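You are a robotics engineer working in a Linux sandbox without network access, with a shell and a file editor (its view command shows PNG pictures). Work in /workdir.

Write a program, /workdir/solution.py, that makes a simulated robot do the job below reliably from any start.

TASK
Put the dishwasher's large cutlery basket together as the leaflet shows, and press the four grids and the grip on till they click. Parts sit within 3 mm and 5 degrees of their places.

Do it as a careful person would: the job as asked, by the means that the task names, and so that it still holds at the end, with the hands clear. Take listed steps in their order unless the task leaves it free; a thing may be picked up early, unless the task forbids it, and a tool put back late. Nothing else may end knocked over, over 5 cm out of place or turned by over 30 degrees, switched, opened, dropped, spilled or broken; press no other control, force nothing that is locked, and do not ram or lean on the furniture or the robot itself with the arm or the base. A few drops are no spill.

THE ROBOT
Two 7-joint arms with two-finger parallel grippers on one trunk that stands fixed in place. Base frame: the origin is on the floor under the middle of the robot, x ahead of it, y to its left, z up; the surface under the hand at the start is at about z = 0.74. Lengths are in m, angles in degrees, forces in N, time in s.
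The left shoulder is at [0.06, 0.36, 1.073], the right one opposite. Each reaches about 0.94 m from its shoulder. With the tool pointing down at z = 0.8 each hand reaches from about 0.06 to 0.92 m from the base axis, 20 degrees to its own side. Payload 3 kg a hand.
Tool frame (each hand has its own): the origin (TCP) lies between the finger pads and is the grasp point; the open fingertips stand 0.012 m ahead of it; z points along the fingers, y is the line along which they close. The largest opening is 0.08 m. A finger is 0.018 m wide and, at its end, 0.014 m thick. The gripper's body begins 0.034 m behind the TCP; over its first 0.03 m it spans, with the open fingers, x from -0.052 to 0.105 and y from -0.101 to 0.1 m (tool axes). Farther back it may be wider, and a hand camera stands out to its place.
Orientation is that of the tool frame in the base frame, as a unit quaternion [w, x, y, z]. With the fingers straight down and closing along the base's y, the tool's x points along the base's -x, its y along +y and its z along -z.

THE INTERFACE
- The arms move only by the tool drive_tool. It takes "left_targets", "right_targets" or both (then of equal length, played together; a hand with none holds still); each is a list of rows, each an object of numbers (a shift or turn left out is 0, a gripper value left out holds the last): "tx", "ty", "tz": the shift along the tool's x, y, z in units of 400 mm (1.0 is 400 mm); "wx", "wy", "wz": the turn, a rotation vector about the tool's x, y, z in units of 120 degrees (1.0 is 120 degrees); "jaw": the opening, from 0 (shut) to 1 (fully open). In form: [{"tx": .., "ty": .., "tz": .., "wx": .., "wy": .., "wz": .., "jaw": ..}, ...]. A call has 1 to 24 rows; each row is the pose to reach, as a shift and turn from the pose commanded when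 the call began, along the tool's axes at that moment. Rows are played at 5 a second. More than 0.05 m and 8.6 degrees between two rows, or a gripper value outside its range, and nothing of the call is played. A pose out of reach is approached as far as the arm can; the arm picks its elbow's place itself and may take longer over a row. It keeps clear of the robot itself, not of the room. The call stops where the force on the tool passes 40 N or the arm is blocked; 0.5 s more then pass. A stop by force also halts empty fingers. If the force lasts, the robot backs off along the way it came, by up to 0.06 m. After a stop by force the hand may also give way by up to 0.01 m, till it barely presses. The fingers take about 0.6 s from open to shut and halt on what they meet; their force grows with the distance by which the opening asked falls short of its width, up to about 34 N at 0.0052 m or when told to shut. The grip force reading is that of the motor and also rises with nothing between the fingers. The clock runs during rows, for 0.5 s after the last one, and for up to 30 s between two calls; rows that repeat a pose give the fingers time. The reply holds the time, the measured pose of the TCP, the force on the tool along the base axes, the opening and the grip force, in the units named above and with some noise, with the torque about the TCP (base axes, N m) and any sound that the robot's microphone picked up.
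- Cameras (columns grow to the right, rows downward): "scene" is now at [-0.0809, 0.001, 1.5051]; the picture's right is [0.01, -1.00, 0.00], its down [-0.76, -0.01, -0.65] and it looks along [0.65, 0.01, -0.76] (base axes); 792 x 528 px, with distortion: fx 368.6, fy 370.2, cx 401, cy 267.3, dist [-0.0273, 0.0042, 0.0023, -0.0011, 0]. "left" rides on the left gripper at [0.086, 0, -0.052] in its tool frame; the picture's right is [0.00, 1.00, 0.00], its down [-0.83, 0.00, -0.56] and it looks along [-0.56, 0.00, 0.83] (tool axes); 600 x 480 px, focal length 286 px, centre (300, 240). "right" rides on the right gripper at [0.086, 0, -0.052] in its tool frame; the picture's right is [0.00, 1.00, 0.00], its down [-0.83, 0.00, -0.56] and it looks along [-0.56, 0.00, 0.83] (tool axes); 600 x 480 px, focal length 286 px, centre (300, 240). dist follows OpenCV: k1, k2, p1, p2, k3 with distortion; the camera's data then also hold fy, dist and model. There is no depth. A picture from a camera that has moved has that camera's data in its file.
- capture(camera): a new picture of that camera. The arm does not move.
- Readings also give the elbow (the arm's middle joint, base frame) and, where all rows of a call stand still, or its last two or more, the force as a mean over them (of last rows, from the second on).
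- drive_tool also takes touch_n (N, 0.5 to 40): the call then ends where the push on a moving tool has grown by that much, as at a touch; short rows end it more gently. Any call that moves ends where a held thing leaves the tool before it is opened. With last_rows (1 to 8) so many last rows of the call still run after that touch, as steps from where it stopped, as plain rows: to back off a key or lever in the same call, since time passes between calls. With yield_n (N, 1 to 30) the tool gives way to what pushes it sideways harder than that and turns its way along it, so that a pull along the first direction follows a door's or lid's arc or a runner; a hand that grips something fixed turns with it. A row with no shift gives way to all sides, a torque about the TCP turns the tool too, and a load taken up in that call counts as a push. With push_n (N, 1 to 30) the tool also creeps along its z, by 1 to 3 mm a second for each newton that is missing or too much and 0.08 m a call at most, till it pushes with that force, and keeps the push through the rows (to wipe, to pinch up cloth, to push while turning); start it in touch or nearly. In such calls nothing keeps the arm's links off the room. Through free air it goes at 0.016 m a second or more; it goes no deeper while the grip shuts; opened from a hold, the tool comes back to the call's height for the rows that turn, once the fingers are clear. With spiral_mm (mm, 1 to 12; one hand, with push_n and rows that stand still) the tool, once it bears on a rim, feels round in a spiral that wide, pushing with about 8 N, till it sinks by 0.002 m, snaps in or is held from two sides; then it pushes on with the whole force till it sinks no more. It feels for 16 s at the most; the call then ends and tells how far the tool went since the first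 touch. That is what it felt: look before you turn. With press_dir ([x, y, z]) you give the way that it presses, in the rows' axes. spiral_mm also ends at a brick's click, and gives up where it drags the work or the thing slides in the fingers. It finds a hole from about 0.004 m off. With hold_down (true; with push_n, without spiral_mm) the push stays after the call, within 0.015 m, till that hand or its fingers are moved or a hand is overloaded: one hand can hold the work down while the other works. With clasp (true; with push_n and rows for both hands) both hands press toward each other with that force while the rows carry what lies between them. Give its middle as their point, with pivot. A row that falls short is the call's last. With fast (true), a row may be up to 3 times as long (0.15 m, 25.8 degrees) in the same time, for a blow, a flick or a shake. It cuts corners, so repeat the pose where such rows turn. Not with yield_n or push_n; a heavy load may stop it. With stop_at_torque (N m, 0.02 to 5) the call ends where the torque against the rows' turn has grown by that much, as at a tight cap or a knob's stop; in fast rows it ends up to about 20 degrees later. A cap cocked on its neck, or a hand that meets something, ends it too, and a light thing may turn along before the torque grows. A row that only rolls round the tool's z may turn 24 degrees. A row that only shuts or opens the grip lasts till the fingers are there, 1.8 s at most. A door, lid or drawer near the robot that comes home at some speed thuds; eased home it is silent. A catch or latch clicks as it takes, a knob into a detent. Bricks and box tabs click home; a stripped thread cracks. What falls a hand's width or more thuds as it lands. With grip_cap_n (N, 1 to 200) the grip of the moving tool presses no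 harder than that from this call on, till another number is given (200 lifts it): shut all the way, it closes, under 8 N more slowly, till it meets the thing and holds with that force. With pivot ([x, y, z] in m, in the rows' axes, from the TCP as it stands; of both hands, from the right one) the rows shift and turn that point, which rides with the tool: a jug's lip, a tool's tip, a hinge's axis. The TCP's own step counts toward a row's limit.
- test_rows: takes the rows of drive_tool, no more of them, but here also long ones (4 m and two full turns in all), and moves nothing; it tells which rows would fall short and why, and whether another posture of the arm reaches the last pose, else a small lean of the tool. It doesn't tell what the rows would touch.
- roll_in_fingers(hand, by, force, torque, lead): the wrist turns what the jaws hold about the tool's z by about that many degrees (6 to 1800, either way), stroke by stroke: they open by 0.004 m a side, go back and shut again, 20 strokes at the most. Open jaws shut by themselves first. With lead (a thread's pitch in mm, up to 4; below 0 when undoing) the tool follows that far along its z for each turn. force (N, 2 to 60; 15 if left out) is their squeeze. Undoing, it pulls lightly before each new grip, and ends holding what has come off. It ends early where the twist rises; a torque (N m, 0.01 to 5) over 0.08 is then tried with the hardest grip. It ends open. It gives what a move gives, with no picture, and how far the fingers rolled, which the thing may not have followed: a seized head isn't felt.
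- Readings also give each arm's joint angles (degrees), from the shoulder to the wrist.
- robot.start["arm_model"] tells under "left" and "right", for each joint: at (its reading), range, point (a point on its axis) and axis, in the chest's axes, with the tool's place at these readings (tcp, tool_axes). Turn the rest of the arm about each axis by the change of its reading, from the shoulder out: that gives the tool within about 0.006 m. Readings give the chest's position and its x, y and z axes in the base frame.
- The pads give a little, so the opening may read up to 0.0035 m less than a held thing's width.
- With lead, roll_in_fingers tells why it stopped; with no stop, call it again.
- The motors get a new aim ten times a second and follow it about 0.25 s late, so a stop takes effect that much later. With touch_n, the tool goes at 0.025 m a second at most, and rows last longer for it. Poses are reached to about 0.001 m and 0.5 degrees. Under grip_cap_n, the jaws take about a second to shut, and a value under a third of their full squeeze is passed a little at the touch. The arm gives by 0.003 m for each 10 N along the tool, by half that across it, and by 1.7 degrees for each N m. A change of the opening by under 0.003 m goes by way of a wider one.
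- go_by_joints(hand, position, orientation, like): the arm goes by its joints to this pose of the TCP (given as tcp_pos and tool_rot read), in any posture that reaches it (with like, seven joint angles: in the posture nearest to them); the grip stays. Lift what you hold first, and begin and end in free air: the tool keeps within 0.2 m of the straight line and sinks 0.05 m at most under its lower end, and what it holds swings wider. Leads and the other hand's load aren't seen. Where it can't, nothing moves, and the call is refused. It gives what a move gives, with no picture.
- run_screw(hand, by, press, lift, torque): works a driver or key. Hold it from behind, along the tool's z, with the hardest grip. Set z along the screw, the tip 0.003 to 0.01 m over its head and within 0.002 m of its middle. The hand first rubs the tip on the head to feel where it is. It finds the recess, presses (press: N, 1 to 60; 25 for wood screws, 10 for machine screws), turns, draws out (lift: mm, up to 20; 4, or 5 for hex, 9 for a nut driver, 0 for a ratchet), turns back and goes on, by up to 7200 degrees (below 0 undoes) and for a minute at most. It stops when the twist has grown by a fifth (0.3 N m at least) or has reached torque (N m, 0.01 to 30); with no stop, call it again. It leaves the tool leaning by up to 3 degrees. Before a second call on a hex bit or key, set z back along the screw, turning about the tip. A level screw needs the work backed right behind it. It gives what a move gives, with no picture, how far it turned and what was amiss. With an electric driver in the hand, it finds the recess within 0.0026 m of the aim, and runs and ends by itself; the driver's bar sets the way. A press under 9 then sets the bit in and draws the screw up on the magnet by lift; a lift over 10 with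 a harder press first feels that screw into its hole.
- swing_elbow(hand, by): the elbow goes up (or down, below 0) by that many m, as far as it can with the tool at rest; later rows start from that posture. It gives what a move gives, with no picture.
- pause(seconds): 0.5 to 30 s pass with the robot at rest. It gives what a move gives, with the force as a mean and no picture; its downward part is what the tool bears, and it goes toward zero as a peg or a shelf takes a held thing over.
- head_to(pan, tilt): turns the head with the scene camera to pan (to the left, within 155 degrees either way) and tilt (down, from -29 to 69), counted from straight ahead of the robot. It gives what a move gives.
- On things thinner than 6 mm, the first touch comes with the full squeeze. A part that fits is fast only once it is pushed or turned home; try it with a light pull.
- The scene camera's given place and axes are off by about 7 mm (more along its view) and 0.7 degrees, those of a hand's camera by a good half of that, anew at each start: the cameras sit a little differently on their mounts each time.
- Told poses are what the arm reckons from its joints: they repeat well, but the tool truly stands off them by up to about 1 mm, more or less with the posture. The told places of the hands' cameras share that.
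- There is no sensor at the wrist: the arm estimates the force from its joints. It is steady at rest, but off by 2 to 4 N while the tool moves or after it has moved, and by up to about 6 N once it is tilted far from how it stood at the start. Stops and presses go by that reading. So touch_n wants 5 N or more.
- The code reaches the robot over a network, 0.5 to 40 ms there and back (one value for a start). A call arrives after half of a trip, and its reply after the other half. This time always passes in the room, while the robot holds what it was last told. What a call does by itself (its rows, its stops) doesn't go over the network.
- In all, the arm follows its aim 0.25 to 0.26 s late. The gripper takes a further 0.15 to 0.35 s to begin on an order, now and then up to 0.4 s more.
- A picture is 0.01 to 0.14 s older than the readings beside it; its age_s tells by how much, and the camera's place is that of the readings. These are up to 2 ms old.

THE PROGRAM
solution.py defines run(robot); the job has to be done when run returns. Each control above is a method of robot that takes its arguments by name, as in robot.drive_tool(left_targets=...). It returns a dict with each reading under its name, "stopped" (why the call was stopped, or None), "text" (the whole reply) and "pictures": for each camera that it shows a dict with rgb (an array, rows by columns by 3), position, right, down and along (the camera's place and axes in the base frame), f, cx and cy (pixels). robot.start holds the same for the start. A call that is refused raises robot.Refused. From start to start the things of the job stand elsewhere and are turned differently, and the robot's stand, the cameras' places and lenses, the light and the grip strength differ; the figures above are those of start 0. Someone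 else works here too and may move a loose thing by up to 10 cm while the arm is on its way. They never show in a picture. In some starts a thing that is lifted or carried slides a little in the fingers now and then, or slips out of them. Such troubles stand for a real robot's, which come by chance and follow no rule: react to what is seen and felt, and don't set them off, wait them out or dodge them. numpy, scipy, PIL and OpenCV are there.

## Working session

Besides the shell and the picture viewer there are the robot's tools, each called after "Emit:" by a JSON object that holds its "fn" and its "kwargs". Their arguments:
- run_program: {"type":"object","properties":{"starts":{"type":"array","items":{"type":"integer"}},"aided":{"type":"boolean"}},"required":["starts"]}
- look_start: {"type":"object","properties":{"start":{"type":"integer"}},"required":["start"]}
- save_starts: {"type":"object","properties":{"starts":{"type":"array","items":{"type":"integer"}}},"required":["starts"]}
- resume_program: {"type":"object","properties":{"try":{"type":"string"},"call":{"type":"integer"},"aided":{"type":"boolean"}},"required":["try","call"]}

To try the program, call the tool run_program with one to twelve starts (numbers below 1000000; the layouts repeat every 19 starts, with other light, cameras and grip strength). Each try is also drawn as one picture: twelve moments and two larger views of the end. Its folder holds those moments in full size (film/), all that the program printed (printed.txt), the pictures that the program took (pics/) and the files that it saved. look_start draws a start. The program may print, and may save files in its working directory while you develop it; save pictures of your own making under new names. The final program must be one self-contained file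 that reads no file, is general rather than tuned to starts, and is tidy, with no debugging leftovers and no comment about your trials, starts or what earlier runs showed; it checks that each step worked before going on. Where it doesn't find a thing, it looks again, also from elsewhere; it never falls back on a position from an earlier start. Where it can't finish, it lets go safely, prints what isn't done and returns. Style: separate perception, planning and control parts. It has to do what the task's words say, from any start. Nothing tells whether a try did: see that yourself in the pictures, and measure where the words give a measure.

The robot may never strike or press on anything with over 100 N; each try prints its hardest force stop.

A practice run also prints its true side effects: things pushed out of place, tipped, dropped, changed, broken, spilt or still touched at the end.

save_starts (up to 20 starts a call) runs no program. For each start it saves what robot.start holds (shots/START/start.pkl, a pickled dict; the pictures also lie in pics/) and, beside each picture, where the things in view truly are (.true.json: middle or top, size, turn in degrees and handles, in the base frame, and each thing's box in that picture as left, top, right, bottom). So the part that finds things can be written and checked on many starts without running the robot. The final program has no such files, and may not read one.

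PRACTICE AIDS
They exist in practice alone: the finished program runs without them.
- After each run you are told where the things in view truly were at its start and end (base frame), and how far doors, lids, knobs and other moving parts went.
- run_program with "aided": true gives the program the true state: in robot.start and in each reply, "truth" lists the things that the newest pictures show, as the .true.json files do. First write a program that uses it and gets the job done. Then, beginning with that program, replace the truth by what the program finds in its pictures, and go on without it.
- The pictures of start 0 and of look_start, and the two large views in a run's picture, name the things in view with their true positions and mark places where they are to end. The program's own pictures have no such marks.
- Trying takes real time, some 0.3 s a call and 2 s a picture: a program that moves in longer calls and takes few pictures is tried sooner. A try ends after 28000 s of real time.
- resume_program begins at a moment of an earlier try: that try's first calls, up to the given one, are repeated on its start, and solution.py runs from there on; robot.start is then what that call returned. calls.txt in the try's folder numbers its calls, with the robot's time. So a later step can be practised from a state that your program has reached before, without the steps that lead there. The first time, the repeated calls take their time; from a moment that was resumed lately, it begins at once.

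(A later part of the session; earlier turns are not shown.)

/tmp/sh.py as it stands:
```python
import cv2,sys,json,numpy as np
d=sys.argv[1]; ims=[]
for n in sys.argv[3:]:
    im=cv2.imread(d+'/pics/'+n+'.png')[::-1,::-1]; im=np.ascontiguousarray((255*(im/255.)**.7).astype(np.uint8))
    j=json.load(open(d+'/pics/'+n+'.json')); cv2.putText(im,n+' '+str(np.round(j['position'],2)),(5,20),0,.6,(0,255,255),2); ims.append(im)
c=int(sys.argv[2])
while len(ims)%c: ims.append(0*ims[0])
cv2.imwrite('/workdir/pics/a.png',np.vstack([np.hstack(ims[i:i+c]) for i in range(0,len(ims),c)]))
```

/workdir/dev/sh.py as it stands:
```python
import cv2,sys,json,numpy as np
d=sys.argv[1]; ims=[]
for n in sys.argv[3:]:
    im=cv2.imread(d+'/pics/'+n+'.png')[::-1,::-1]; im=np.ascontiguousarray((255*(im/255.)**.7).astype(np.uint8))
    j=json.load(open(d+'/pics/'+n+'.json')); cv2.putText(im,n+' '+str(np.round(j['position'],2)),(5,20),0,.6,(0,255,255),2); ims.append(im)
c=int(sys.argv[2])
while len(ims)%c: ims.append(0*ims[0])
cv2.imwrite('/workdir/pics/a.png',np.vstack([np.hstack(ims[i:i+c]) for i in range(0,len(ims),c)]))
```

View /workdir/pics/a.png

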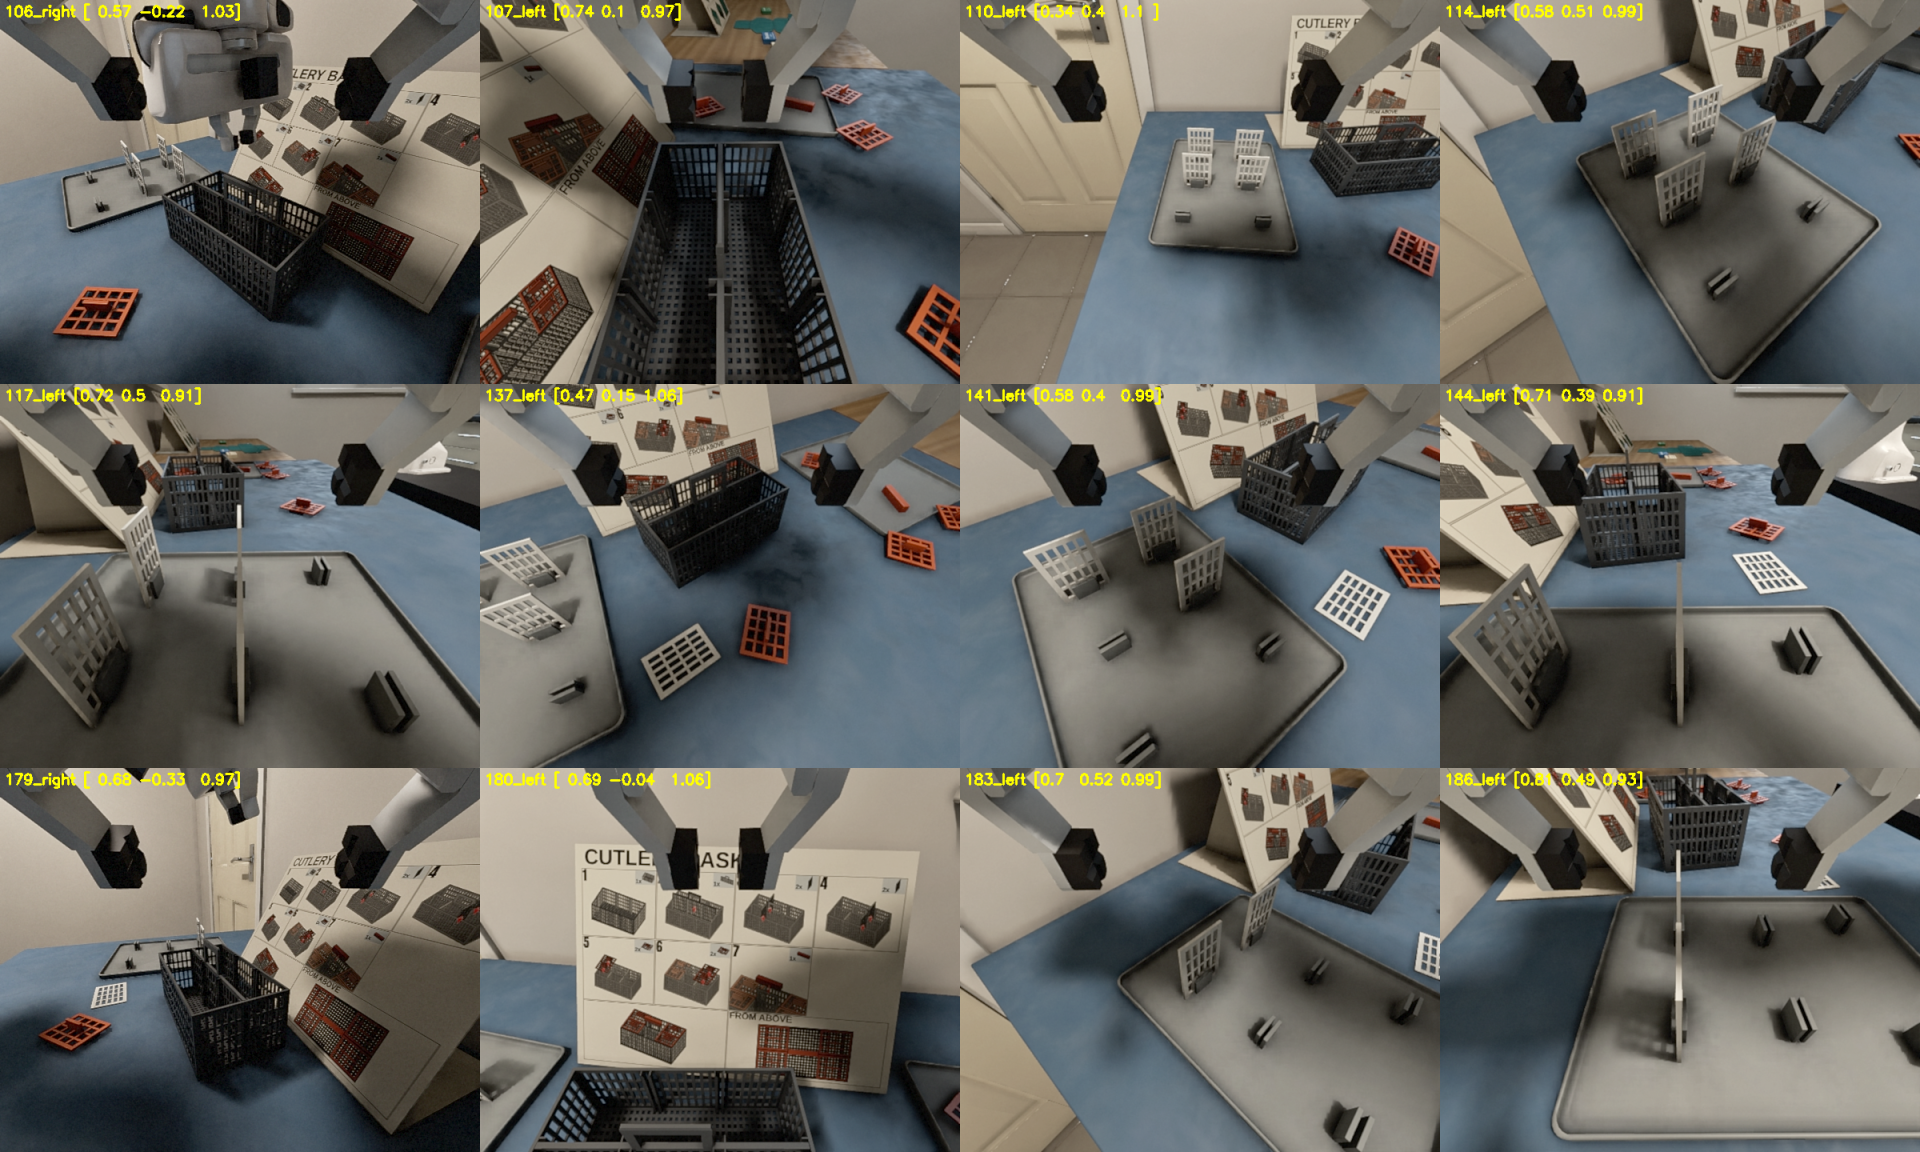

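```bash
cd /workdir
cd runs/039_start141; sed -n '135,262p' calls.txt | grep -v test_ | awk '{printf "%s %s %s; ", $1,$2,substr($4,1,5)}'; echo; ls pics/*.png | xargs -n1 basename | sed 's/.png//' | tail -n +34 | tr '\n' ' '; cd ../039_start134; echo;  sed -n '275,332p' calls.txt | grep -v test_ | awk '{printf "%s %s %s; ", $1,$2,substr($4,1,5)}'; echo; ls pics/*.png | xargs -n1 basename | sed 's/.png//' | tail -n 24 | tr '\n' ' '
```

```text
135 238.1 drive; 136 239.2 drive; 137 240.3 drive; 139 245.0 drive; 141 246.5 drive; 142 246.6 captu; 143 246.6 captu; 145 253.9 drive; 146 257.9 drive; 147 259.0 drive; 148 260.1 drive; 149 260.2 captu; 150 260.2 captu; 152 266.5 drive; 153 266.5 captu; 155 269.4 drive; 156 269.4 captu; 158 272.0 drive; 159 274.4 drive; 160 275.5 drive; 161 276.6 drive; 163 279.9 drive; 165 284.1 drive; 167 288.3 drive; 168 290.5 go_by; 170 294.3 drive; 171 294.3 captu; 173 327.1 drive; 174 327.1 captu; 176 360.4 drive; 177 360.5 captu; 178 390.5 captu; 180 393.7 drive; 181 393.7 captu; 183 425.2 drive; 184 425.2 captu; 186 457.2 drive; 187 457.2 captu; 189 489.8 drive; 190 489.8 captu; 192 515.0 drive; 193 515.0 captu; 195 547.8 drive; 196 547.8 captu; 198 576.2 drive; 199 576.2 captu; 201 608.5 drive; 202 608.6 captu; 204 640.9 drive; 205 640.9 captu; 207 672.7 drive; 208 672.7 captu; 210 675.9 drive; 211 675.9 captu; 213 701.6 drive; 214 701.6 captu; 216 734.8 drive; 218 737.7 drive; 219 737.8 captu; 221 770.1 drive; 222 770.1 captu; 224 773.4 drive; 225 773.4 captu; 227 808.9 drive; 228 810.0 drive; 230 813.9 drive; 231 814.9 drive; 232 816.0 drive; 234 821.1 drive; 235 821.2 captu; 237 854.9 drive; 238 854.9 captu; 240 888.9 drive; 241 888.9 captu; 243 920.6 drive; 244 920.7 captu; 246 955.6 drive; 248 958.3 drive; 249 958.4 captu; 251 990.9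 drive; 253 994.7 drive; 254 996.0 drive; 255 997.1 drive; 257 999.0 drive; 258 999.0 captu; 260 1003.6 drive; 261 1009.6 go_by; 
148_right 149_left 153_left 156_left 167_right 168_left 175_right 176_left 180_left 183_left 199_right 203_right 207_right 208_right 212_right 216_left 220_left 224_left 228_left 232_left 236_left 240_left 244_right 248_right 251_right 254_right 260_left 263_right 267_right 278_right 281_right 285_right 288_right 294_right 303_right 
275 494.6 captu; 277 497.3 drive; 278 497.3 captu; 280 498.9 drive; 281 501.2 drive; 282 502.4 drive; 283 503.5 drive; 285 506.1 drive; 286 506.1 captu; 288 511.6 drive; 289 511.6 captu; 291 518.9 drive; 292 518.9 captu; 294 525.0 drive; 295 525.1 captu; 297 531.0 drive; 298 531.0 captu; 300 537.0 drive; 301 537.0 captu; 303 544.8 drive; 304 544.8 captu; 306 551.4 drive; 307 551.4 captu; 309 557.5 drive; 310 557.6 captu; 312 561.6 drive; 313 561.7 captu; 315 564.2 drive; 316 564.2 captu; 318 571.2 drive; 319 571.2 captu; 321 577.8 drive; 323 581.1 drive; 324 581.1 captu; 326 587.0 drive; 327 587.8 drive; 328 587.8 captu; 330 595.2 drive; 331 596.9 drive; 332 602.8 go_by; 
256_right 268_left 269_right 278_right 282_right 295_left 296_right 306_right 309_right 312_right 321_right 324_right 327_right 330_right 334_right 337_right 340_right 343_right 347_right 350_right 353_right 356_right 361_left 366_left 
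```

```bash
cd /workdir/dev; wc -l p*.py; cat mk.sh; cat p0_head.py p1_shapes.py
```

```text
   79 p0_head.py
  191 p1_shapes.py
  426 p2_vision.py
  296 p3_scene.py
  301 p4_planning.py
  150 p5_control.py
  407 p6_job.py
 1850 total
#!/bin/bash
# mk.sh extra...: solution.py = p*.py + extras
cd /workdir/dev; cat p[0-9]_*.py "$@" > ../solution.py; python3 -c "compile(open('/workdir/solution.py').read(),'s','exec')"
"""Put the dishwasher's large cutlery basket together as its leaflet shows.

The handle wall goes in first, then the four dividers, the four grids and the grip. Things are found by fitting
models of their edges to the pictures of the hand cameras. Each part is measured again in the fingers, together with
the basket, and lowered into its seat by touch. A plate is then checked by sight, a grid or the grip by its click.

The file holds, in this order: geometry, the parts' models, perception, planning, control, and the job itself.
"""

import functools
import itertools

import cv2
import numpy as np
from scipy.ndimage import maximum_filter
from scipy.spatial import cKDTree
from scipy.spatial.transform import Rotation

MM = 0.001
DEG = np.pi / 180


# ======================================================================================
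# Geometry: poses are 4 x 4 matrices, lengths in m, angles in degrees unless told otherwise
# ======================================================================================

def shift(x=0.0, y=0.0, z=0.0):
    pose = np.eye(4)
    pose[:3, 3] = x, y, z
    return pose


def turn(axis, degrees):
    pose = np.eye(4)
    pose[:3, :3] = Rotation.from_euler(axis, degrees, degrees=True).as_matrix()
    return pose


def inverse(pose):
    return np.linalg.inv(pose)


def apply(pose, points):
    return np.asarray(points) @ pose[:3, :3].T + pose[:3, 3]


def from_vector(vector):
    """The pose for a shift and a rotation vector (radians)."""
    pose = shift(*vector[:3])
    pose[:3, :3] = Rotation.from_rotvec(vector[3:]).as_matrix()
    return pose


def to_vector(pose):
    return np.r_[pose[:3, 3], Rotation.from_matrix(pose[:3, :3]).as_rotvec()]


def apart(a, b):
    """Distance and angle between two poses."""
    vector = to_vector(inverse(a) @ b)
    return np.linalg.norm(vector[:3]), np.linalg.norm(vector[3:]) / DEG


def raised(pose, height):
    return shift(z=height) @ pose


def yaw_of(pose):
    return np.arctan2(pose[1, 0], pose[0, 0]) / DEG


def lean_of(pose):
    return np.arccos(np.clip(pose[2, 2], -1, 1)) / DEG


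def spread(mm, degrees):
    """Standard deviations of a pose, along and about its own axes."""
    return np.r_[np.broadcast_to(mm, 3) * MM, np.broadcast_to(degrees, 3) * DEG]


# ======================================================================================
# The parts. Sizes in mm; each frame has x along the part and z up
# ======================================================================================

class Shape:
    """A union of boxes, with points sampled along its convex edges."""

    def __init__(self, boxes=(), tone=None, spacing=4.0, plain=(), lowest=-np.inf, top=np.inf):
        """Boxes are (x0, x1, y0, y1, z0, z1); plain ones hide things but give no edge points.

        Edges count from the height `lowest` up, where they stand against the background; from the
        height `top` up they also count where they show by their shading alone.
        """
        self.boxes = np.sort(np.reshape(list(boxes) + list(plain), (-1, 3, 2)), axis=2).transpose(0, 2, 1) * MM
        self.bounds = np.array([self.boxes[:, 0].min(axis=0), self.boxes[:, 1].max(axis=0)])
        self.corners = np.array([corner for box in self.boxes for corner in itertools.product(*box.T)])
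        self.tone = tone
        points, tangents, faces = [np.zeros((0, 3))], [np.zeros((0, 3))], [np.zeros((0, 2, 3))]
        for box, axis, i, j in itertools.product(self.boxes[:len(boxes)], range(3), (0, 1), (0, 1)):
            u, v = (axis + 1) % 3, (axis + 2) % 3
            length = box[1, axis] - box[0, axis]
            count = max(1, round(length / (spacing * MM)))
            line = np.zeros((count, 3))
            line[:, axis] = box[0, axis] + (np.arange(count) + 0.5) * length / count
            line[:, u], line[:, v] = box[i, u], box[j, v]
            first, second, along = np.eye(3)[u] * (2 * i - 1), np.eye(3)[v] * (2 * j - 1), np.eye(3)[axis]
            line = line[line[:, 2] >= lowest * MM]
            for a, b, c in itertools.product((-1, 1), (-1, 1), (-6, 6)):
                if (a, b) != (-1, -1):
                    line = line[self.distance(line + 0.1 * MM * (a * first + b * second + c * along)) > 0]
            points.append(line)
            tangents.append(np.tile(along, (len(line), 1)))
            faces.append(np.tile([first, second], (len(line), 1, 1)))
        self.points, self.tangents, self.faces = map(np.concatenate, (points, tangents, faces))
        self.creases = self.points[:, 2] >= top * MM
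        self.outward = self.faces.sum(axis=1)
        self.outward[self.creases & (self.outward[:, 2] > 0), 2] = 0

    def distance(self, points):
        """How far each point is from the shape; 0 inside it."""
        gaps = np.maximum(np.maximum(self.boxes[:, 0] - points[:, None], points[:, None] - self.boxes[:, 1]), 0)
        return np.sqrt(np.min(np.sum(gaps ** 2, axis=2), axis=1))

    def skin(self, spacing):
        """Points all over the boxes' faces."""
        faces = []
        for low, high in self.boxes:
            ticks = [np.linspace(a, b, int(np.ceil((b - a) / spacing)) + 1) for a, b in zip(low, high)]
            block = np.stack(np.meshgrid(*ticks), axis=-1).reshape(-1, 3)
            faces.append(block[np.any((block == low) | (block == high), axis=1)])
        return np.concatenate(faces)


def bars(low, high, windows, border, bar=3.0):
    """Spans of the frame and the bars of a row of equal windows."""
    first, last = np.broadcast_to(border, 2)
    pitch = (high - low - first - last + bar) / windows
    inner = [low + first + k * pitch for k in range(1, windows)]
    return [(low, low + first)] + [(end - bar, end) for end in inner] + [(high - last, high)]


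def lattice(xs, ys, zs):
    """Boxes of a panel with windows, from its bars' spans along each axis (one span: its thickness)."""
    spans = [xs, ys, zs]
    whole = [(each[0][0], each[-1][1]) for each in spans]
    return [sum(whole[:axis] + [span] + whole[axis + 1:], ())
            for axis in range(3) if len(spans[axis]) > 1 for span in spans[axis]]


def mirrored(boxes):
    """The boxes with their mirror images in x and in y."""
    images = {tuple(np.sort(np.reshape(box, (3, 2)) * [[x], [y], [1]]).ravel())
              for box in boxes for x in (1, -1) for y in (1, -1)}
    return sorted(images)


class Kind:
    """A sort of thing: its detailed shape, a plain hull to search and to steer by, and how it is fitted.

    A picture has to bear out `least` of its edge points for it to count as found. `widths` are what the fingers
    close on, along its y and, where they can, its x, and `tips` is the height on it that they reach down to. `depth`
    is how far it travels from its first touch to its seat.
    """

    def __init__(self, name, shape, hull, least, tips=0.0, widths=(), depth=0.0, clicks=False):
        self.name, self.shape, self.hull, self.least, self.clicks = name, shape, hull, least, clicks
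        self.tips, self.widths, self.depth = tips * MM, np.multiply(widths, MM), depth * MM
        self.sure = 0.7 if shape.tone == "orange" else 0.45     # the share of its edges that a picture must bear out
        self.middle = hull.bounds.mean(axis=0)
        self.skin = hull.skin(8 * MM)

    def resting(self, attitude=np.eye(4), height=0.0):
        """Its pose when it rests in an attitude at a height above the table, with its middle over the origin."""
        pose = attitude @ shift(*-self.middle)
        return raised(pose, TABLE + height - apply(pose, self.shape.corners)[:, 2].min())


def make_basket():
    rows = bars(0, 92, 4, (9, 6.8), 2.6)
    side = lattice(bars(-112, 112, 24, 6.1, 2.6), [(61, 64)], rows)
    end = lattice([(109, 112)], bars(-61, 61, 13, 5.8, 2.6), rows)
    floor = [(-109, 109, -61, 61, 0, 4)]
    ribs = [(31.7, 35, 56, 61, 4, 91.9), (39, 42.3, 56, 61, 4, 91.9), (104, 109, 2.5, 5.8, 4, 91.9)]
    shape = Shape(mirrored(side + end), "dark", 5, floor + mirrored(ribs), lowest=20, top=91)
    return Kind("basket", shape, Shape([(-112, 112, -64, 64, 0, 92)], "dark", 9), 250)


def make_wall():
    panel = lattice(bars(-108.5, 108.5, 23, 6, 2.8), [(-2, 2)], bars(0, 88, 4, 6, 2.8))
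    handle = [(24.5, 31.5, -2.4, 2.4, 88, 118), (-31.5, 31.5, -2.4, 2.4, 118, 128)]
    ribs = [(31.7, 35, -7, 7, 0, 87.9), (39, 42.3, -7, 7, 0, 87.9)]
    shape = Shape(panel + mirrored(handle), "dark", 4, mirrored(ribs), top=87)
    hull = Shape([(-108.5, 108.5, -2, 2, 0, 88)] + mirrored(handle), "dark", 8)
    return Kind("handle wall", shape, hull, 180, tips=112, widths=[4], depth=88)


def make_divider():
    panel = lattice(bars(-29.1, 29.1, 5, 6.2, 3.4), [(-1.55, 1.55)], bars(0, 88, 4, (5.5, 6.2), 3.4))
    hull = Shape([(-29.1, 29.1, -1.5, 1.5, 0, 88)], "white", 5)
    return Kind("divider", Shape(panel, "white", 3, top=0), hull, 90, tips=72, widths=[3], depth=88)


def make_grid(places=((0, 0, 0),), spacing=2.5, underside=False):
    """One grid, or several that lie side by side. The edges of its plate's top count, or those underneath as well."""
    def placed(boxes):
        return [np.repeat(place, 2) + box for place in places for box in boxes]

    plate = lattice(bars(-37, 37, 4, 5, 3.1), bars(-30.5, 30.5, 4, 5, 3.1), [(8, 11)])
    fin = [(-15, 15, -2.5, 2.5, 11, 25)]
    skirts = mirrored([(31.5, 34, -12, 12, 0, 8), (-15.5, 15.5, 25.5, 28, 0, 8)])
    face = places[0][2] + 10.9
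    shape = Shape(placed(plate), "orange", spacing, placed(fin + skirts), lowest=face - 3 * underside, top=face)
    hull = Shape(placed([(-37, 37, -30.5, 30.5, 8, 11)]), "orange", 5, placed(fin + [(-32, 32, -26, 26, 0, 8)]))
    return Kind("grid", shape, hull, 60, tips=14, widths=[5, 30], depth=8, clicks=True)


def make_grip():
    block = [(-36.3, 36.3, -7, 7, 0, 16)]
    shape, hull = Shape(block, "orange", 1.5), Shape(block, "orange", 3)
    return Kind("grip", shape, hull, 50, tips=4.5, widths=[14, 72.6], depth=10, clicks=True)


def make_leaflet():
    """Its board, which leans back; the frame's z runs up along it."""
    board = [(-210, 210, 0, 2, 0, 301)]
    return Kind("leaflet", Shape(board, "white", 8), Shape(board, "white", 15), 40)


BASKET, WALL, DIVIDER, GRID, GRIP, LEAFLET = (
    make() for make in (make_basket, make_wall, make_divider, make_grid, make_grip, make_leaflet))
HELD_GRID = make_grid(underside=True)       # in the hand's shadow only its outline may show

TABLE = 0.74
TRAY_FLOOR = 4 * MM
TALLEST = 0.14              # nothing but the leaflet stands higher above the table
LEAFLET_LEAN = turn("x", -30)
# The slotted posts that a plate stands in on its tray, in the plate's frame
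POSTS = {WALL: Shape(plain=mirrored([(61, 89, -6, 6, 0, 24)])), DIVIDER: Shape(plain=[(-14, 14, -6, 6, 0, 24)])}
# How a plate may come to rest after a fall: flat, propped up by something, or leaning against it
FALLEN = [turn("y", roll) @ turn("x", pitch)
          for pitch, roll in ((90, 0), (75, 0), (90, 15), (60, 0), (75, 15), (75, -15), (40, 0), (20, 0))]

# The leaflet's steps: each part with its seat in the basket's frame
STEPS = [(WALL, shift(z=4 * MM)),
         *[(DIVIDER, shift(x * 37 * MM, y * 31.5 * MM, 4 * MM) @ turn("z", 90)) for x in (-1, 1) for y in (-1, 1)],
         *[(GRID, shift(x * 73.8 * MM, y * 31.5 * MM, 84 * MM)) for x in (-1, 1) for y in (-1, 1)],
         (GRIP, shift(z=122 * MM))]

# The hand in the tool's frame
CAMERA = shift(0.0866, 0, -0.052) @ turn("y", -34.18) @ turn("z", 90)
PALM = Shape(plain=[(-32, 32, -103, 103, -105, -35), (-52, 60, -30, 30, -120, -55), (60, 108, -22, 22, -90, -32),
                    (-65, 65, -65, 65, -300, -120)])
KNUCKLES = Shape(plain=[(-34, 34, -103, 103, -60, -33)])      # what the hand's own camera sees of the palm
WIDE = 0.08


@functools.lru_cache(maxsize=None)
def landmarks(steps):
    """What sits on the basket so exactly after some steps that it can be measured by it: the grids, as one thing."""
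    places = [seat[:3, 3] / MM for kind, seat in STEPS[:steps] if kind is GRID]
    return [make_grid(places, 4)] if places else []


@functools.lru_cache(maxsize=64)
def fingers(gap):
    """The two fingers in the tool's frame, a little larger than they are."""
    inner = gap / MM / 2 - 1.5
    boxes = [(-11, 11, inner, inner + 18, -14, 13), (-14, 14, inner + 4, inner + 30, -45, -14)]
    return Shape(plain=mirrored(boxes))
```

```bash
cd /workdir/dev; cat p6_job.py
```

```text
# ======================================================================================
# The job
# ======================================================================================

# Places on the table to look at when searching, with the yaw to look from
SURVEY = [(0.66, 0.0, 20), (0.64, 0.1, -10), (0.66, -0.38, 0), (0.66, 0.4, 0),
          (0.5, -0.2, 40), (0.5, 0.2, -40), (0.8, -0.3, -20), (0.8, 0.35, 20),
          (0.5, -0.5, -30), (0.5, 0.5, 30), (0.75, -0.02, 35), (0.75, 0.05, -35), (0.85, -0.47, 0), (0.85, 0.5, 0)]
NUDGES = np.array([(0, 0), (0, 0), (2.5, 0), (-2.5, 0), (0, 2), (0, -2)]) * MM      # for a part that won't go in
TRIES = 12


class Job:
    def __init__(self, robot):
        self.robot = robot
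        self.hands = {side: Hand(robot, side) for side in SIDES}
        self.scene = Scene()
        self.searched = []      # the places looked at since the last part was fitted
        self.astray = None      # a part that has got lost, where it last was

    def run(self):
        try:
            self.persist(self.get_ready)
            for kind, seat in STEPS:
                self.persist(self.fit_part, kind, seat)
            print("The basket is put together.")
        except (Trouble, self.robot.Refused) as trouble:
            missing = [kind.name for kind, _ in STEPS[len(self.scene.fitted):]]
            print(f"Not fitted: {', '.join(missing)} ({trouble}).")
        self.clear_away()

    def persist(self, step, *arguments):
        for left in reversed(range(TRIES)):
            try:
                return step(*arguments)
            except Trouble as trouble:
                if not left or isinstance(trouble, Stuck):
                    raise
                if isinstance(trouble, Lost):
                    self.astray = trouble.part
                print(f"Trying again: {trouble}.")

    # ---------------------------------------------------------------- moving

    def other(self, hand):
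        return self.hands[opposite(hand.side)]

    def gets_through(self, hand, poses):
        balls = self.other(hand).balls()
        enough = min(ARM_GAP, arm_gap(hand.side, [hand.pose], balls) - 0.01)
        return arm_gap(hand.side, poses, balls) > enough and hand.can_follow(poses)

    def find_way(self, hand, goal, tries=7):
        ways = routes(hand.side, hand.pose, goal, self.scene.cloud(), hand.gap, hand.hang)
        return next((poses for poses in itertools.islice(ways, tries) if self.gets_through(hand, poses)), None)

    def park(self, hand):
        rest = rest_pose(hand.side)
        if apart(hand.pose, rest)[0] > 0.02:
            way = self.find_way(hand, rest)
            hand.drive(way or between(hand.side, hand.pose, raised(hand.pose, max(1.1 - hand.pose[2, 3], 0.01))))
        if apart(hand.pose, rest)[0] > 0.02 and not hand.unwind(rest):
            raise Trouble(f"the {hand.side} arm can't get back to rest")
        if hand.twisted and not hand.unwind(rest):
            ahead = rest @ shift(x=-0.2)        # with the upper arm upright, the shoulder can turn round on the spot
            hand.move(ahead)
            hand.unwind(ahead)
            hand.move(rest)

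    def make_room(self, hand, goal):
        """Send the other hand away if it stands in the straight way to a goal."""
        if not self.gets_through(hand, between(hand.side, hand.pose, goal)):
            self.park(self.other(hand))

    def reach(self, hand, goal, gap=None):
        """Take a hand over the things to a pose; the other one makes room if it is empty. Tells whether it went."""
        other = self.other(hand)
        poses = self.find_way(hand, goal, 7 if other.load else 2)
        if not poses and not other.load:
            self.park(other)
            poses = self.find_way(hand, goal)
        if not poses and hand.twisted:
            self.park(hand)
            poses = self.find_way(hand, goal)
        if poses:
            hand.follow(poses, gap)
        return bool(poses)

    def travel(self, hand, goal, gap=None):
        if not self.reach(hand, goal, gap):
            self.park(hand)
            if not self.reach(hand, goal, gap):
                raise Trouble(f"the {hand.side} hand finds no way")

    def clear_away(self):
        for hand in self.hands.values():
            try:
                if hand.load:
                    self.set_aside(hand)
                self.park(hand)
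            except Trouble as trouble:
                print(f"The {hand.side} hand isn't cleared away: {trouble}.")

    # ---------------------------------------------------------------- looking

    def picture(self, hand):
        return hand.picture(self.other(hand))

    def look(self, hand, target, distance, yaws, pitch, balls=None):
        """A picture of a point from near the wished view; None if the hand can't get to any."""
        if balls is None and self.other(hand).load:
            balls = self.other(hand).balls()
        for view in itertools.islice(viewpoints(hand.side, target, distance, yaws, pitch, self.scene, balls), 6):
            there = np.all(np.less(apart(view, hand.pose), (0.015, 4))) and hand.gap > WIDE - 0.005
            if there or self.reach(hand, view, WIDE):
                return self.picture(hand)
        return None

    def look_around(self, hand, target):
        """Pictures of a point from afar and from three sides, in which it shows at different places."""
        ahead, outward = bearing(hand.side, target), 0.12 * SIDES[hand.side]
        views = [(0.4, ahead, 10, outward), (0.27, ahead - 70, 0, 0.08), (0.27, ahead, 30, 0),
                 (0.27, ahead + 70, 0, -0.08)]
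        for distance, yaw, pitch, aside in views:
            yield self.look(hand, target + apply(turn("z", yaw), [0, aside, 0]), distance, [yaw], pitch)

    def survey(self, near):
        """Pictures of the table by the free hands, one after another, beginning near a point."""
        spots = sorted(SURVEY, key=lambda spot: np.linalg.norm(np.subtract(spot[:2], near[:2])))
        for x, y, yaw in sorted(spots, key=self.searched.count):
            self.searched.append((x, y, yaw))
            hand, place = self.hands["left" if y > 0 else "right"], np.array([x, y, TABLE + 0.03])
            picture = self.look(self.other(hand) if hand.load else hand, place, 0.46, [yaw], 10)
            if picture:
                yield picture

    def find_basket(self):
        """Search for the basket. Returns the picture that shows it."""
        for picture in self.survey(self.scene.basket.middle if self.scene.basket else SURVEY[0]):
            if self.scene.measure_basket(picture, anywhere=True) is not None:
                return picture
        raise Trouble("the basket isn't to be seen")

    def get_ready(self):
        """Find the basket and the leaflet, and learn from the basket how each hand's camera sits."""
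        for hand in self.hands.values():
            self.park(hand)
        self.scene.leaflet = self.scene.basket = None
        from_head = Picture(self.robot.capture(camera="scene")["pictures"]["scene"], Estimate(np.eye(4)))
        self.scene.measure_leaflet([from_head])
        overviews = [self.find_basket()]
        for hand in (self.hands["right"], self.hands["left"]):
            pictures = [picture for picture in self.look_around(hand, self.scene.basket.middle) if picture]
            if not self.scene.calibrate(hand.mount, pictures):
                raise Trouble(f"the {hand.side} camera's views of the basket don't agree")
            overviews.append(pictures[0])
        self.scene.measure_leaflet(overviews)

    def find(self, kind):
        """The loose parts of a kind. Where none is known they are searched for, in the end also as fallen ones."""
        scene = self.scene
        for _ in range(2):
            pictures = () if scene.known(kind) else self.survey((0.66, -0.3 if kind.clicks else 0.4))
            for count, picture in enumerate(pictures):
                scene.take_stock(picture, kind)
                if not scene.missing(kind) or (scene.known(kind) and count):
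                    break
            if scene.known(kind):
                return scene.known(kind)
            scene.dropped.add(kind)
        raise Stuck(f"no {kind.name} is to be seen")

    def trace(self, part):
        """Look from several sides at the place where a part has got lost."""
        self.scene.dropped.add(part.kind)
        place = np.r_[part.middle[:2], TABLE + 0.02]
        hand = self.hands["left" if place[1] > 0 else "right"]
        for yaw in bearing(hand.side, place) + np.array([0, 70, -70]):
            picture = self.look(hand, place, 0.36, [yaw], 0) if self.scene.missing(part.kind) else None
            if picture:
                self.scene.measure_basket(picture)
                self.scene.take_stock(picture, part.kind)

    def check(self, part, pictures):
        """Measure a loose part afresh. If it has gone, it is forgotten, and searched for in the newest picture."""
        if not self.scene.confirm(part, pictures):
            self.scene.loose.remove(part)
            self.scene.take_stock(pictures[0], part.kind)
            raise Trouble(f"a {part.kind.name} isn't where it was")

    def inspect(self, hand, part, yaws):
        """Check a loose part from near by. Returns the pictures taken."""
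        picture = self.look(hand, part.middle, 0.26, yaws, 5)
        if picture:
            self.check(part, [picture])
        return [picture] if picture else []

    def watch(self, hand, goal, kind, attempt=0):
        """Pictures of the work at a seat: the working hand's own, and the other hand's, from anew at each attempt."""
        balls = hand.balls(raised(goal @ hand.hold, kind.depth), goal @ hand.hold)
        angle = (60, 40, 75)[attempt % 3] if kind is DIVIDER else (50, 70, 30)[attempt % 3]
        yaws = yaw_of(goal) + np.array([angle, 180 - angle, -angle, angle - 180])
        aside = self.look(self.other(hand), raised(goal, kind.depth + 0.02)[:3, 3], 0.34, yaws, 25, balls)
        return [picture for picture in (self.picture(hand), aside) if picture]

    # ---------------------------------------------------------------- fetching

    def fetch(self, kind, seat):
        """Pick up a part for a seat: one that has landed on the basket, else the handiest. Returns the hand."""
        parts, goals = self.find(kind), self.scene.goals(seat)
        effort, part = min(((plan_transfer(part, goals, self.scene.cloud(part))[0], part) for part in parts),
                           key=lambda option: (option[1].middle[2] < TABLE + 0.08, option[0]))
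        cloud = self.scene.cloud(part)
        stops = plan_relay(part, goals, cloud) if kind.clicks and effort > 45 else None
        if stops:
            return self.pick(self.put_down(self.pick(part, stops), stops), goals)
        if effort < np.inf or not (kind.clicks or part.fallen):
            return self.pick(part, goals)
        effort, giver, pose = plan_handover(part, goals, cloud) if part.fallen else (np.inf, None, None)
        if effort < np.inf:
            part.pose = pose
            return self.pick(part, meeting_poses(giver), [giver], face_grasps)
        self.drag(part)
        raise Trouble(f"the {kind.name} had to be dragged into the open")

    def pick(self, part, goals, sides=SIDES, grasps=top_grasps):
        """Look at a part from aside and from above, take it and lift it. Returns the hand."""
        def plan(sides):
            _, side, grasp = plan_transfer(part, goals, self.scene.cloud(part), sides, grasps)
            if grasp is None:
                self.scene.loose.remove(part)
                raise Trouble(f"no grasp takes the {part.kind.name} to its place")
            return self.hands[side], grasp

        hand, grasp = plan(sides)
        yaw = heading(hand.side, part.pose @ grasp.approach)[0]
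        aside = self.inspect(hand, part, [yaw - 50, yaw + 50])
        hand, grasp = plan([hand.side])
        part.tried.append((hand.side, grasp))
        self.travel(hand, raised(part.pose @ grasp.approach, LOOK_HEIGHT), WIDE)
        self.check(part, [self.picture(hand), *aside])
        goal = part.pose @ grasp.approach
        self.make_room(hand, goal)
        hand.move(raised(goal, 0.045), grasp.opening)
        if hand.lower(goal, 0.04, 0, 0.005) > grasp.leeway or not hand.take(part, grasp):
            hand.rise(LOOK_HEIGHT)
            raise Trouble(f"the fingers didn't get hold of the {part.kind.name}")
        self.scene.take_away(part)
        hand.rise(0.04)
        return hand

    def drag(self, part):
        """Put the shut fingers on a part and slide it away from what it lies next to."""
        plan = plan_drag(part, self.scene.cloud(part))
        if plan is None:
            self.scene.loose.remove(part)
            raise Trouble(f"the {part.kind.name} can't be got at")
        hand, start, end = self.hands[plan[0]], *plan[1:]
        self.travel(hand, raised(start, LOOK_HEIGHT), 0)
        self.make_room(hand, end)
        pressed = hand.lower(start, 0.03, -0.016, 0.003, force=6) - 1.5 * MM
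        hand.drive(between(hand.side, raised(start, pressed), raised(end, pressed), 0.01))
        part.pose = shift(*(hand.pose - start)[:2, 3]) @ part.pose
        hand.rise(LOOK_HEIGHT)
        self.inspect(hand, part, [bearing(hand.side, part.middle)])

    def hand_over(self, giver, seat):
        """Pass a plate that is held by its face to the other hand, which takes it by its top. Returns that hand."""
        taker, kind, cloud = self.other(giver), giver.load, self.scene.cloud()
        self.park(taker)
        meeting = plan_setting(giver.side, kind, giver.hold, meeting_poses(giver.side), cloud)[1]
        self.travel(giver, meeting @ giver.hold)
        part = giver.part
        grasp = plan_transfer(part, self.scene.goals(seat), cloud, [taker.side])[2]
        if grasp is None:
            raise Stuck(f"the {taker.side} hand can't take the {kind.name} on to its seat")
        goal = part.pose @ grasp.hold
        near, far = goal @ shift(z=-0.04), goal @ shift(z=-0.12)
        self.travel(taker, far, grasp.opening + 0.01)
        taker.move(near)
        if not (taker.drive(between(taker.side, near, goal, 0.005), touch_n=8) and taker.take(part, grasp)):
            taker.move(far)
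            raise Trouble(f"the {taker.side} hand didn't get hold of the {kind.name}")
        giver.release()
        giver.move(giver.pose @ shift(z=-0.1))
        return taker

    def put_down(self, hand, places):
        """Set the held part on the table, at the handiest of some poses."""
        goal = plan_setting(hand.side, hand.load, hand.hold, places, self.scene.cloud())[1] @ hand.hold
        self.travel(hand, raised(goal, 0.03))
        hand.lower(goal, 0.02, -0.012, 0.003, force=6)
        part = hand.part
        hand.release()
        self.scene.loose.append(part)
        hand.rise(LOOK_HEIGHT)
        return part

    def set_aside(self, hand):
        attitudes = [turn("x", 90), turn("x", -90)] if hand.holds_by_face else [np.eye(4)]
        self.put_down(hand, [place @ turn("z", yaw) @ hand.load.resting(attitude) for attitude in attitudes
                             for place in free_places(self.scene.cloud()) for yaw in range(0, 360, 90)])

    # ---------------------------------------------------------------- fitting

    def fit_part(self, kind, seat):
        if self.astray:
            part, self.astray = self.astray, None
            self.trace(part)
        hand = next((hand for hand in self.hands.values() if hand.load), None) or self.fetch(kind, seat)
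        if hand.holds_by_face:
            hand = self.hand_over(hand, seat)
        try:
            goal = self.insert(hand, seat)
        except Lost as loss:        # unless it had clicked by then, or is a plate that may have dropped into its seat
            goal = least_turned(self.scene.goals(seat), loss.part.pose)
            if not (hand.clicked if kind.clicks else np.linalg.norm((goal - loss.part.pose)[:2, 3]) < 0.02):
                raise
        hand.release()
        self.persist(hand.move, raised(hand.pose, 0.06))
        if not kind.clicks and not self.persist(self.see_home, hand, kind, seat, goal):
            raise Lost(f"the {kind.name} isn't in its seat", Thing(kind, goal))
        self.scene.fitted.append((kind, seat))
        self.searched.clear()

    def line_up(self, hand, seat, attempt):
        """Hold the part over its seat and measure both. Returns the part's goal and the height of its release."""
        kind, low = hand.load, attempt > 0
        for failures in range(4):
            effort, goal, release = plan_setting(hand.side, kind, hand.hold, self.scene.goals(seat), self.scene.cloud())
            if effort == np.inf:
                if kind.clicks:
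                    self.set_aside(hand)
                raise Trouble(f"the {hand.side} hand can't take the {kind.name} to its seat")
            height = kind.depth + 0.015 if low else CRUISE - goal[2, 3]
            if low:
                hand.move(raised(goal @ hand.hold, height))
            else:
                self.travel(hand, raised(goal @ hand.hold, height))
            pictures, part = self.watch(hand, goal, kind, attempt + failures // 2), hand.part
            basket = self.scene.gauge(pictures, part, hand.pose)
            if basket is None:
                low = False
                self.find_basket()
                continue
            hand.hold = inverse(part.pose) @ hand.pose
            goal = least_turned(both_ways(basket @ seat), goal)
            if np.all(np.less(apart(raised(goal, height), part.pose), (0.006, 3))):
                return goal, release
        raise Trouble(f"the {kind.name} can't be lined up with its seat")

    def insert(self, hand, seat):
        """Bring the held part into its seat. Returns the seat's pose."""
        kind = hand.load
        for attempt, nudge in enumerate(NUDGES * (0.6 if kind.clicks else 1.0)):
            goal, release = self.line_up(hand, seat, attempt)
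            tool, above = goal @ shift(*nudge) @ hand.hold, kind.depth + 0.008
            self.make_room(hand, raised(tool, release))
            if (hand.lower(tool, hand.height_over(tool), above, 0.005) < above + 0.003
                    and (kind is not WALL or self.start_wall(hand, tool, goal)) and self.enter(hand, tool, release)):
                return goal
            hand.rise(max(above + 0.007 - hand.height_over(tool), 0.01))
        raise Trouble(f"the {kind.name} doesn't go in")

    def start_wall(self, hand, tool, goal):
        """Set the wall just into its grooves. Tells whether both ends went in.

        That has to be seen: an end that catches on the rim swings the wall in the fingers before the hand feels it.
        """
        barely = WALL.depth - 0.01
        if hand.lower(tool, hand.height_over(tool), barely, 0.004) > barely + 0.002:
            return False
        part = hand.part
        if self.scene.gauge(self.watch(hand, goal, WALL), part, hand.pose) is not None:
            hand.hold = inverse(part.pose) @ hand.pose
        return lean_of(part.pose) < 1.5

    @staticmethod
    def enter(hand, tool, release):
        """Lower the held part, feeling its way. Tells whether it got to its seat, and clicked if it should."""
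        kind = hand.load
        height = hand.lower(tool, hand.height_over(tool), release or -0.004, 0.002 if kind.clicks else 0.005)
        if kind.clicks and not hand.clicked and height < 4 * MM:
            hand.lower(tool, height, height - 0.009, 0.002, force=20)
        return hand.clicked if kind.clicks else height < release + 2.5 * MM

    def see_home(self, hand, kind, seat, goal):
        """Does a plate that has been let go sit in its seat? One that stands proud is pushed down."""
        top = raised(goal @ hand.hold, kind.hull.bounds[1, 2] - kind.tips)
        for attempt in range(3):
            offset = self.scene.offset_from_seat(self.watch(hand, goal, kind, attempt), kind, seat)
            if offset is not None and np.all(np.less(apart(np.eye(4), offset), (2.5 * MM, 3))):
                return True
            self.travel(hand, raised(top, LOOK_HEIGHT), 0)
            height = hand.lower(top, LOOK_HEIGHT, -0.006, 0.004, force=10)
            hand.move(raised(top, LOOK_HEIGHT))
            if abs(height) < 2 * MM and (offset is None or np.all(np.less(apart(np.eye(4), offset), (4 * MM, 4)))):
                return True
        if offset is not None:
            self.scene.loose.append(Thing(kind, self.scene.basket.pose @ seat @ offset))
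        return False


def run(robot):
    Job(robot).run()
```

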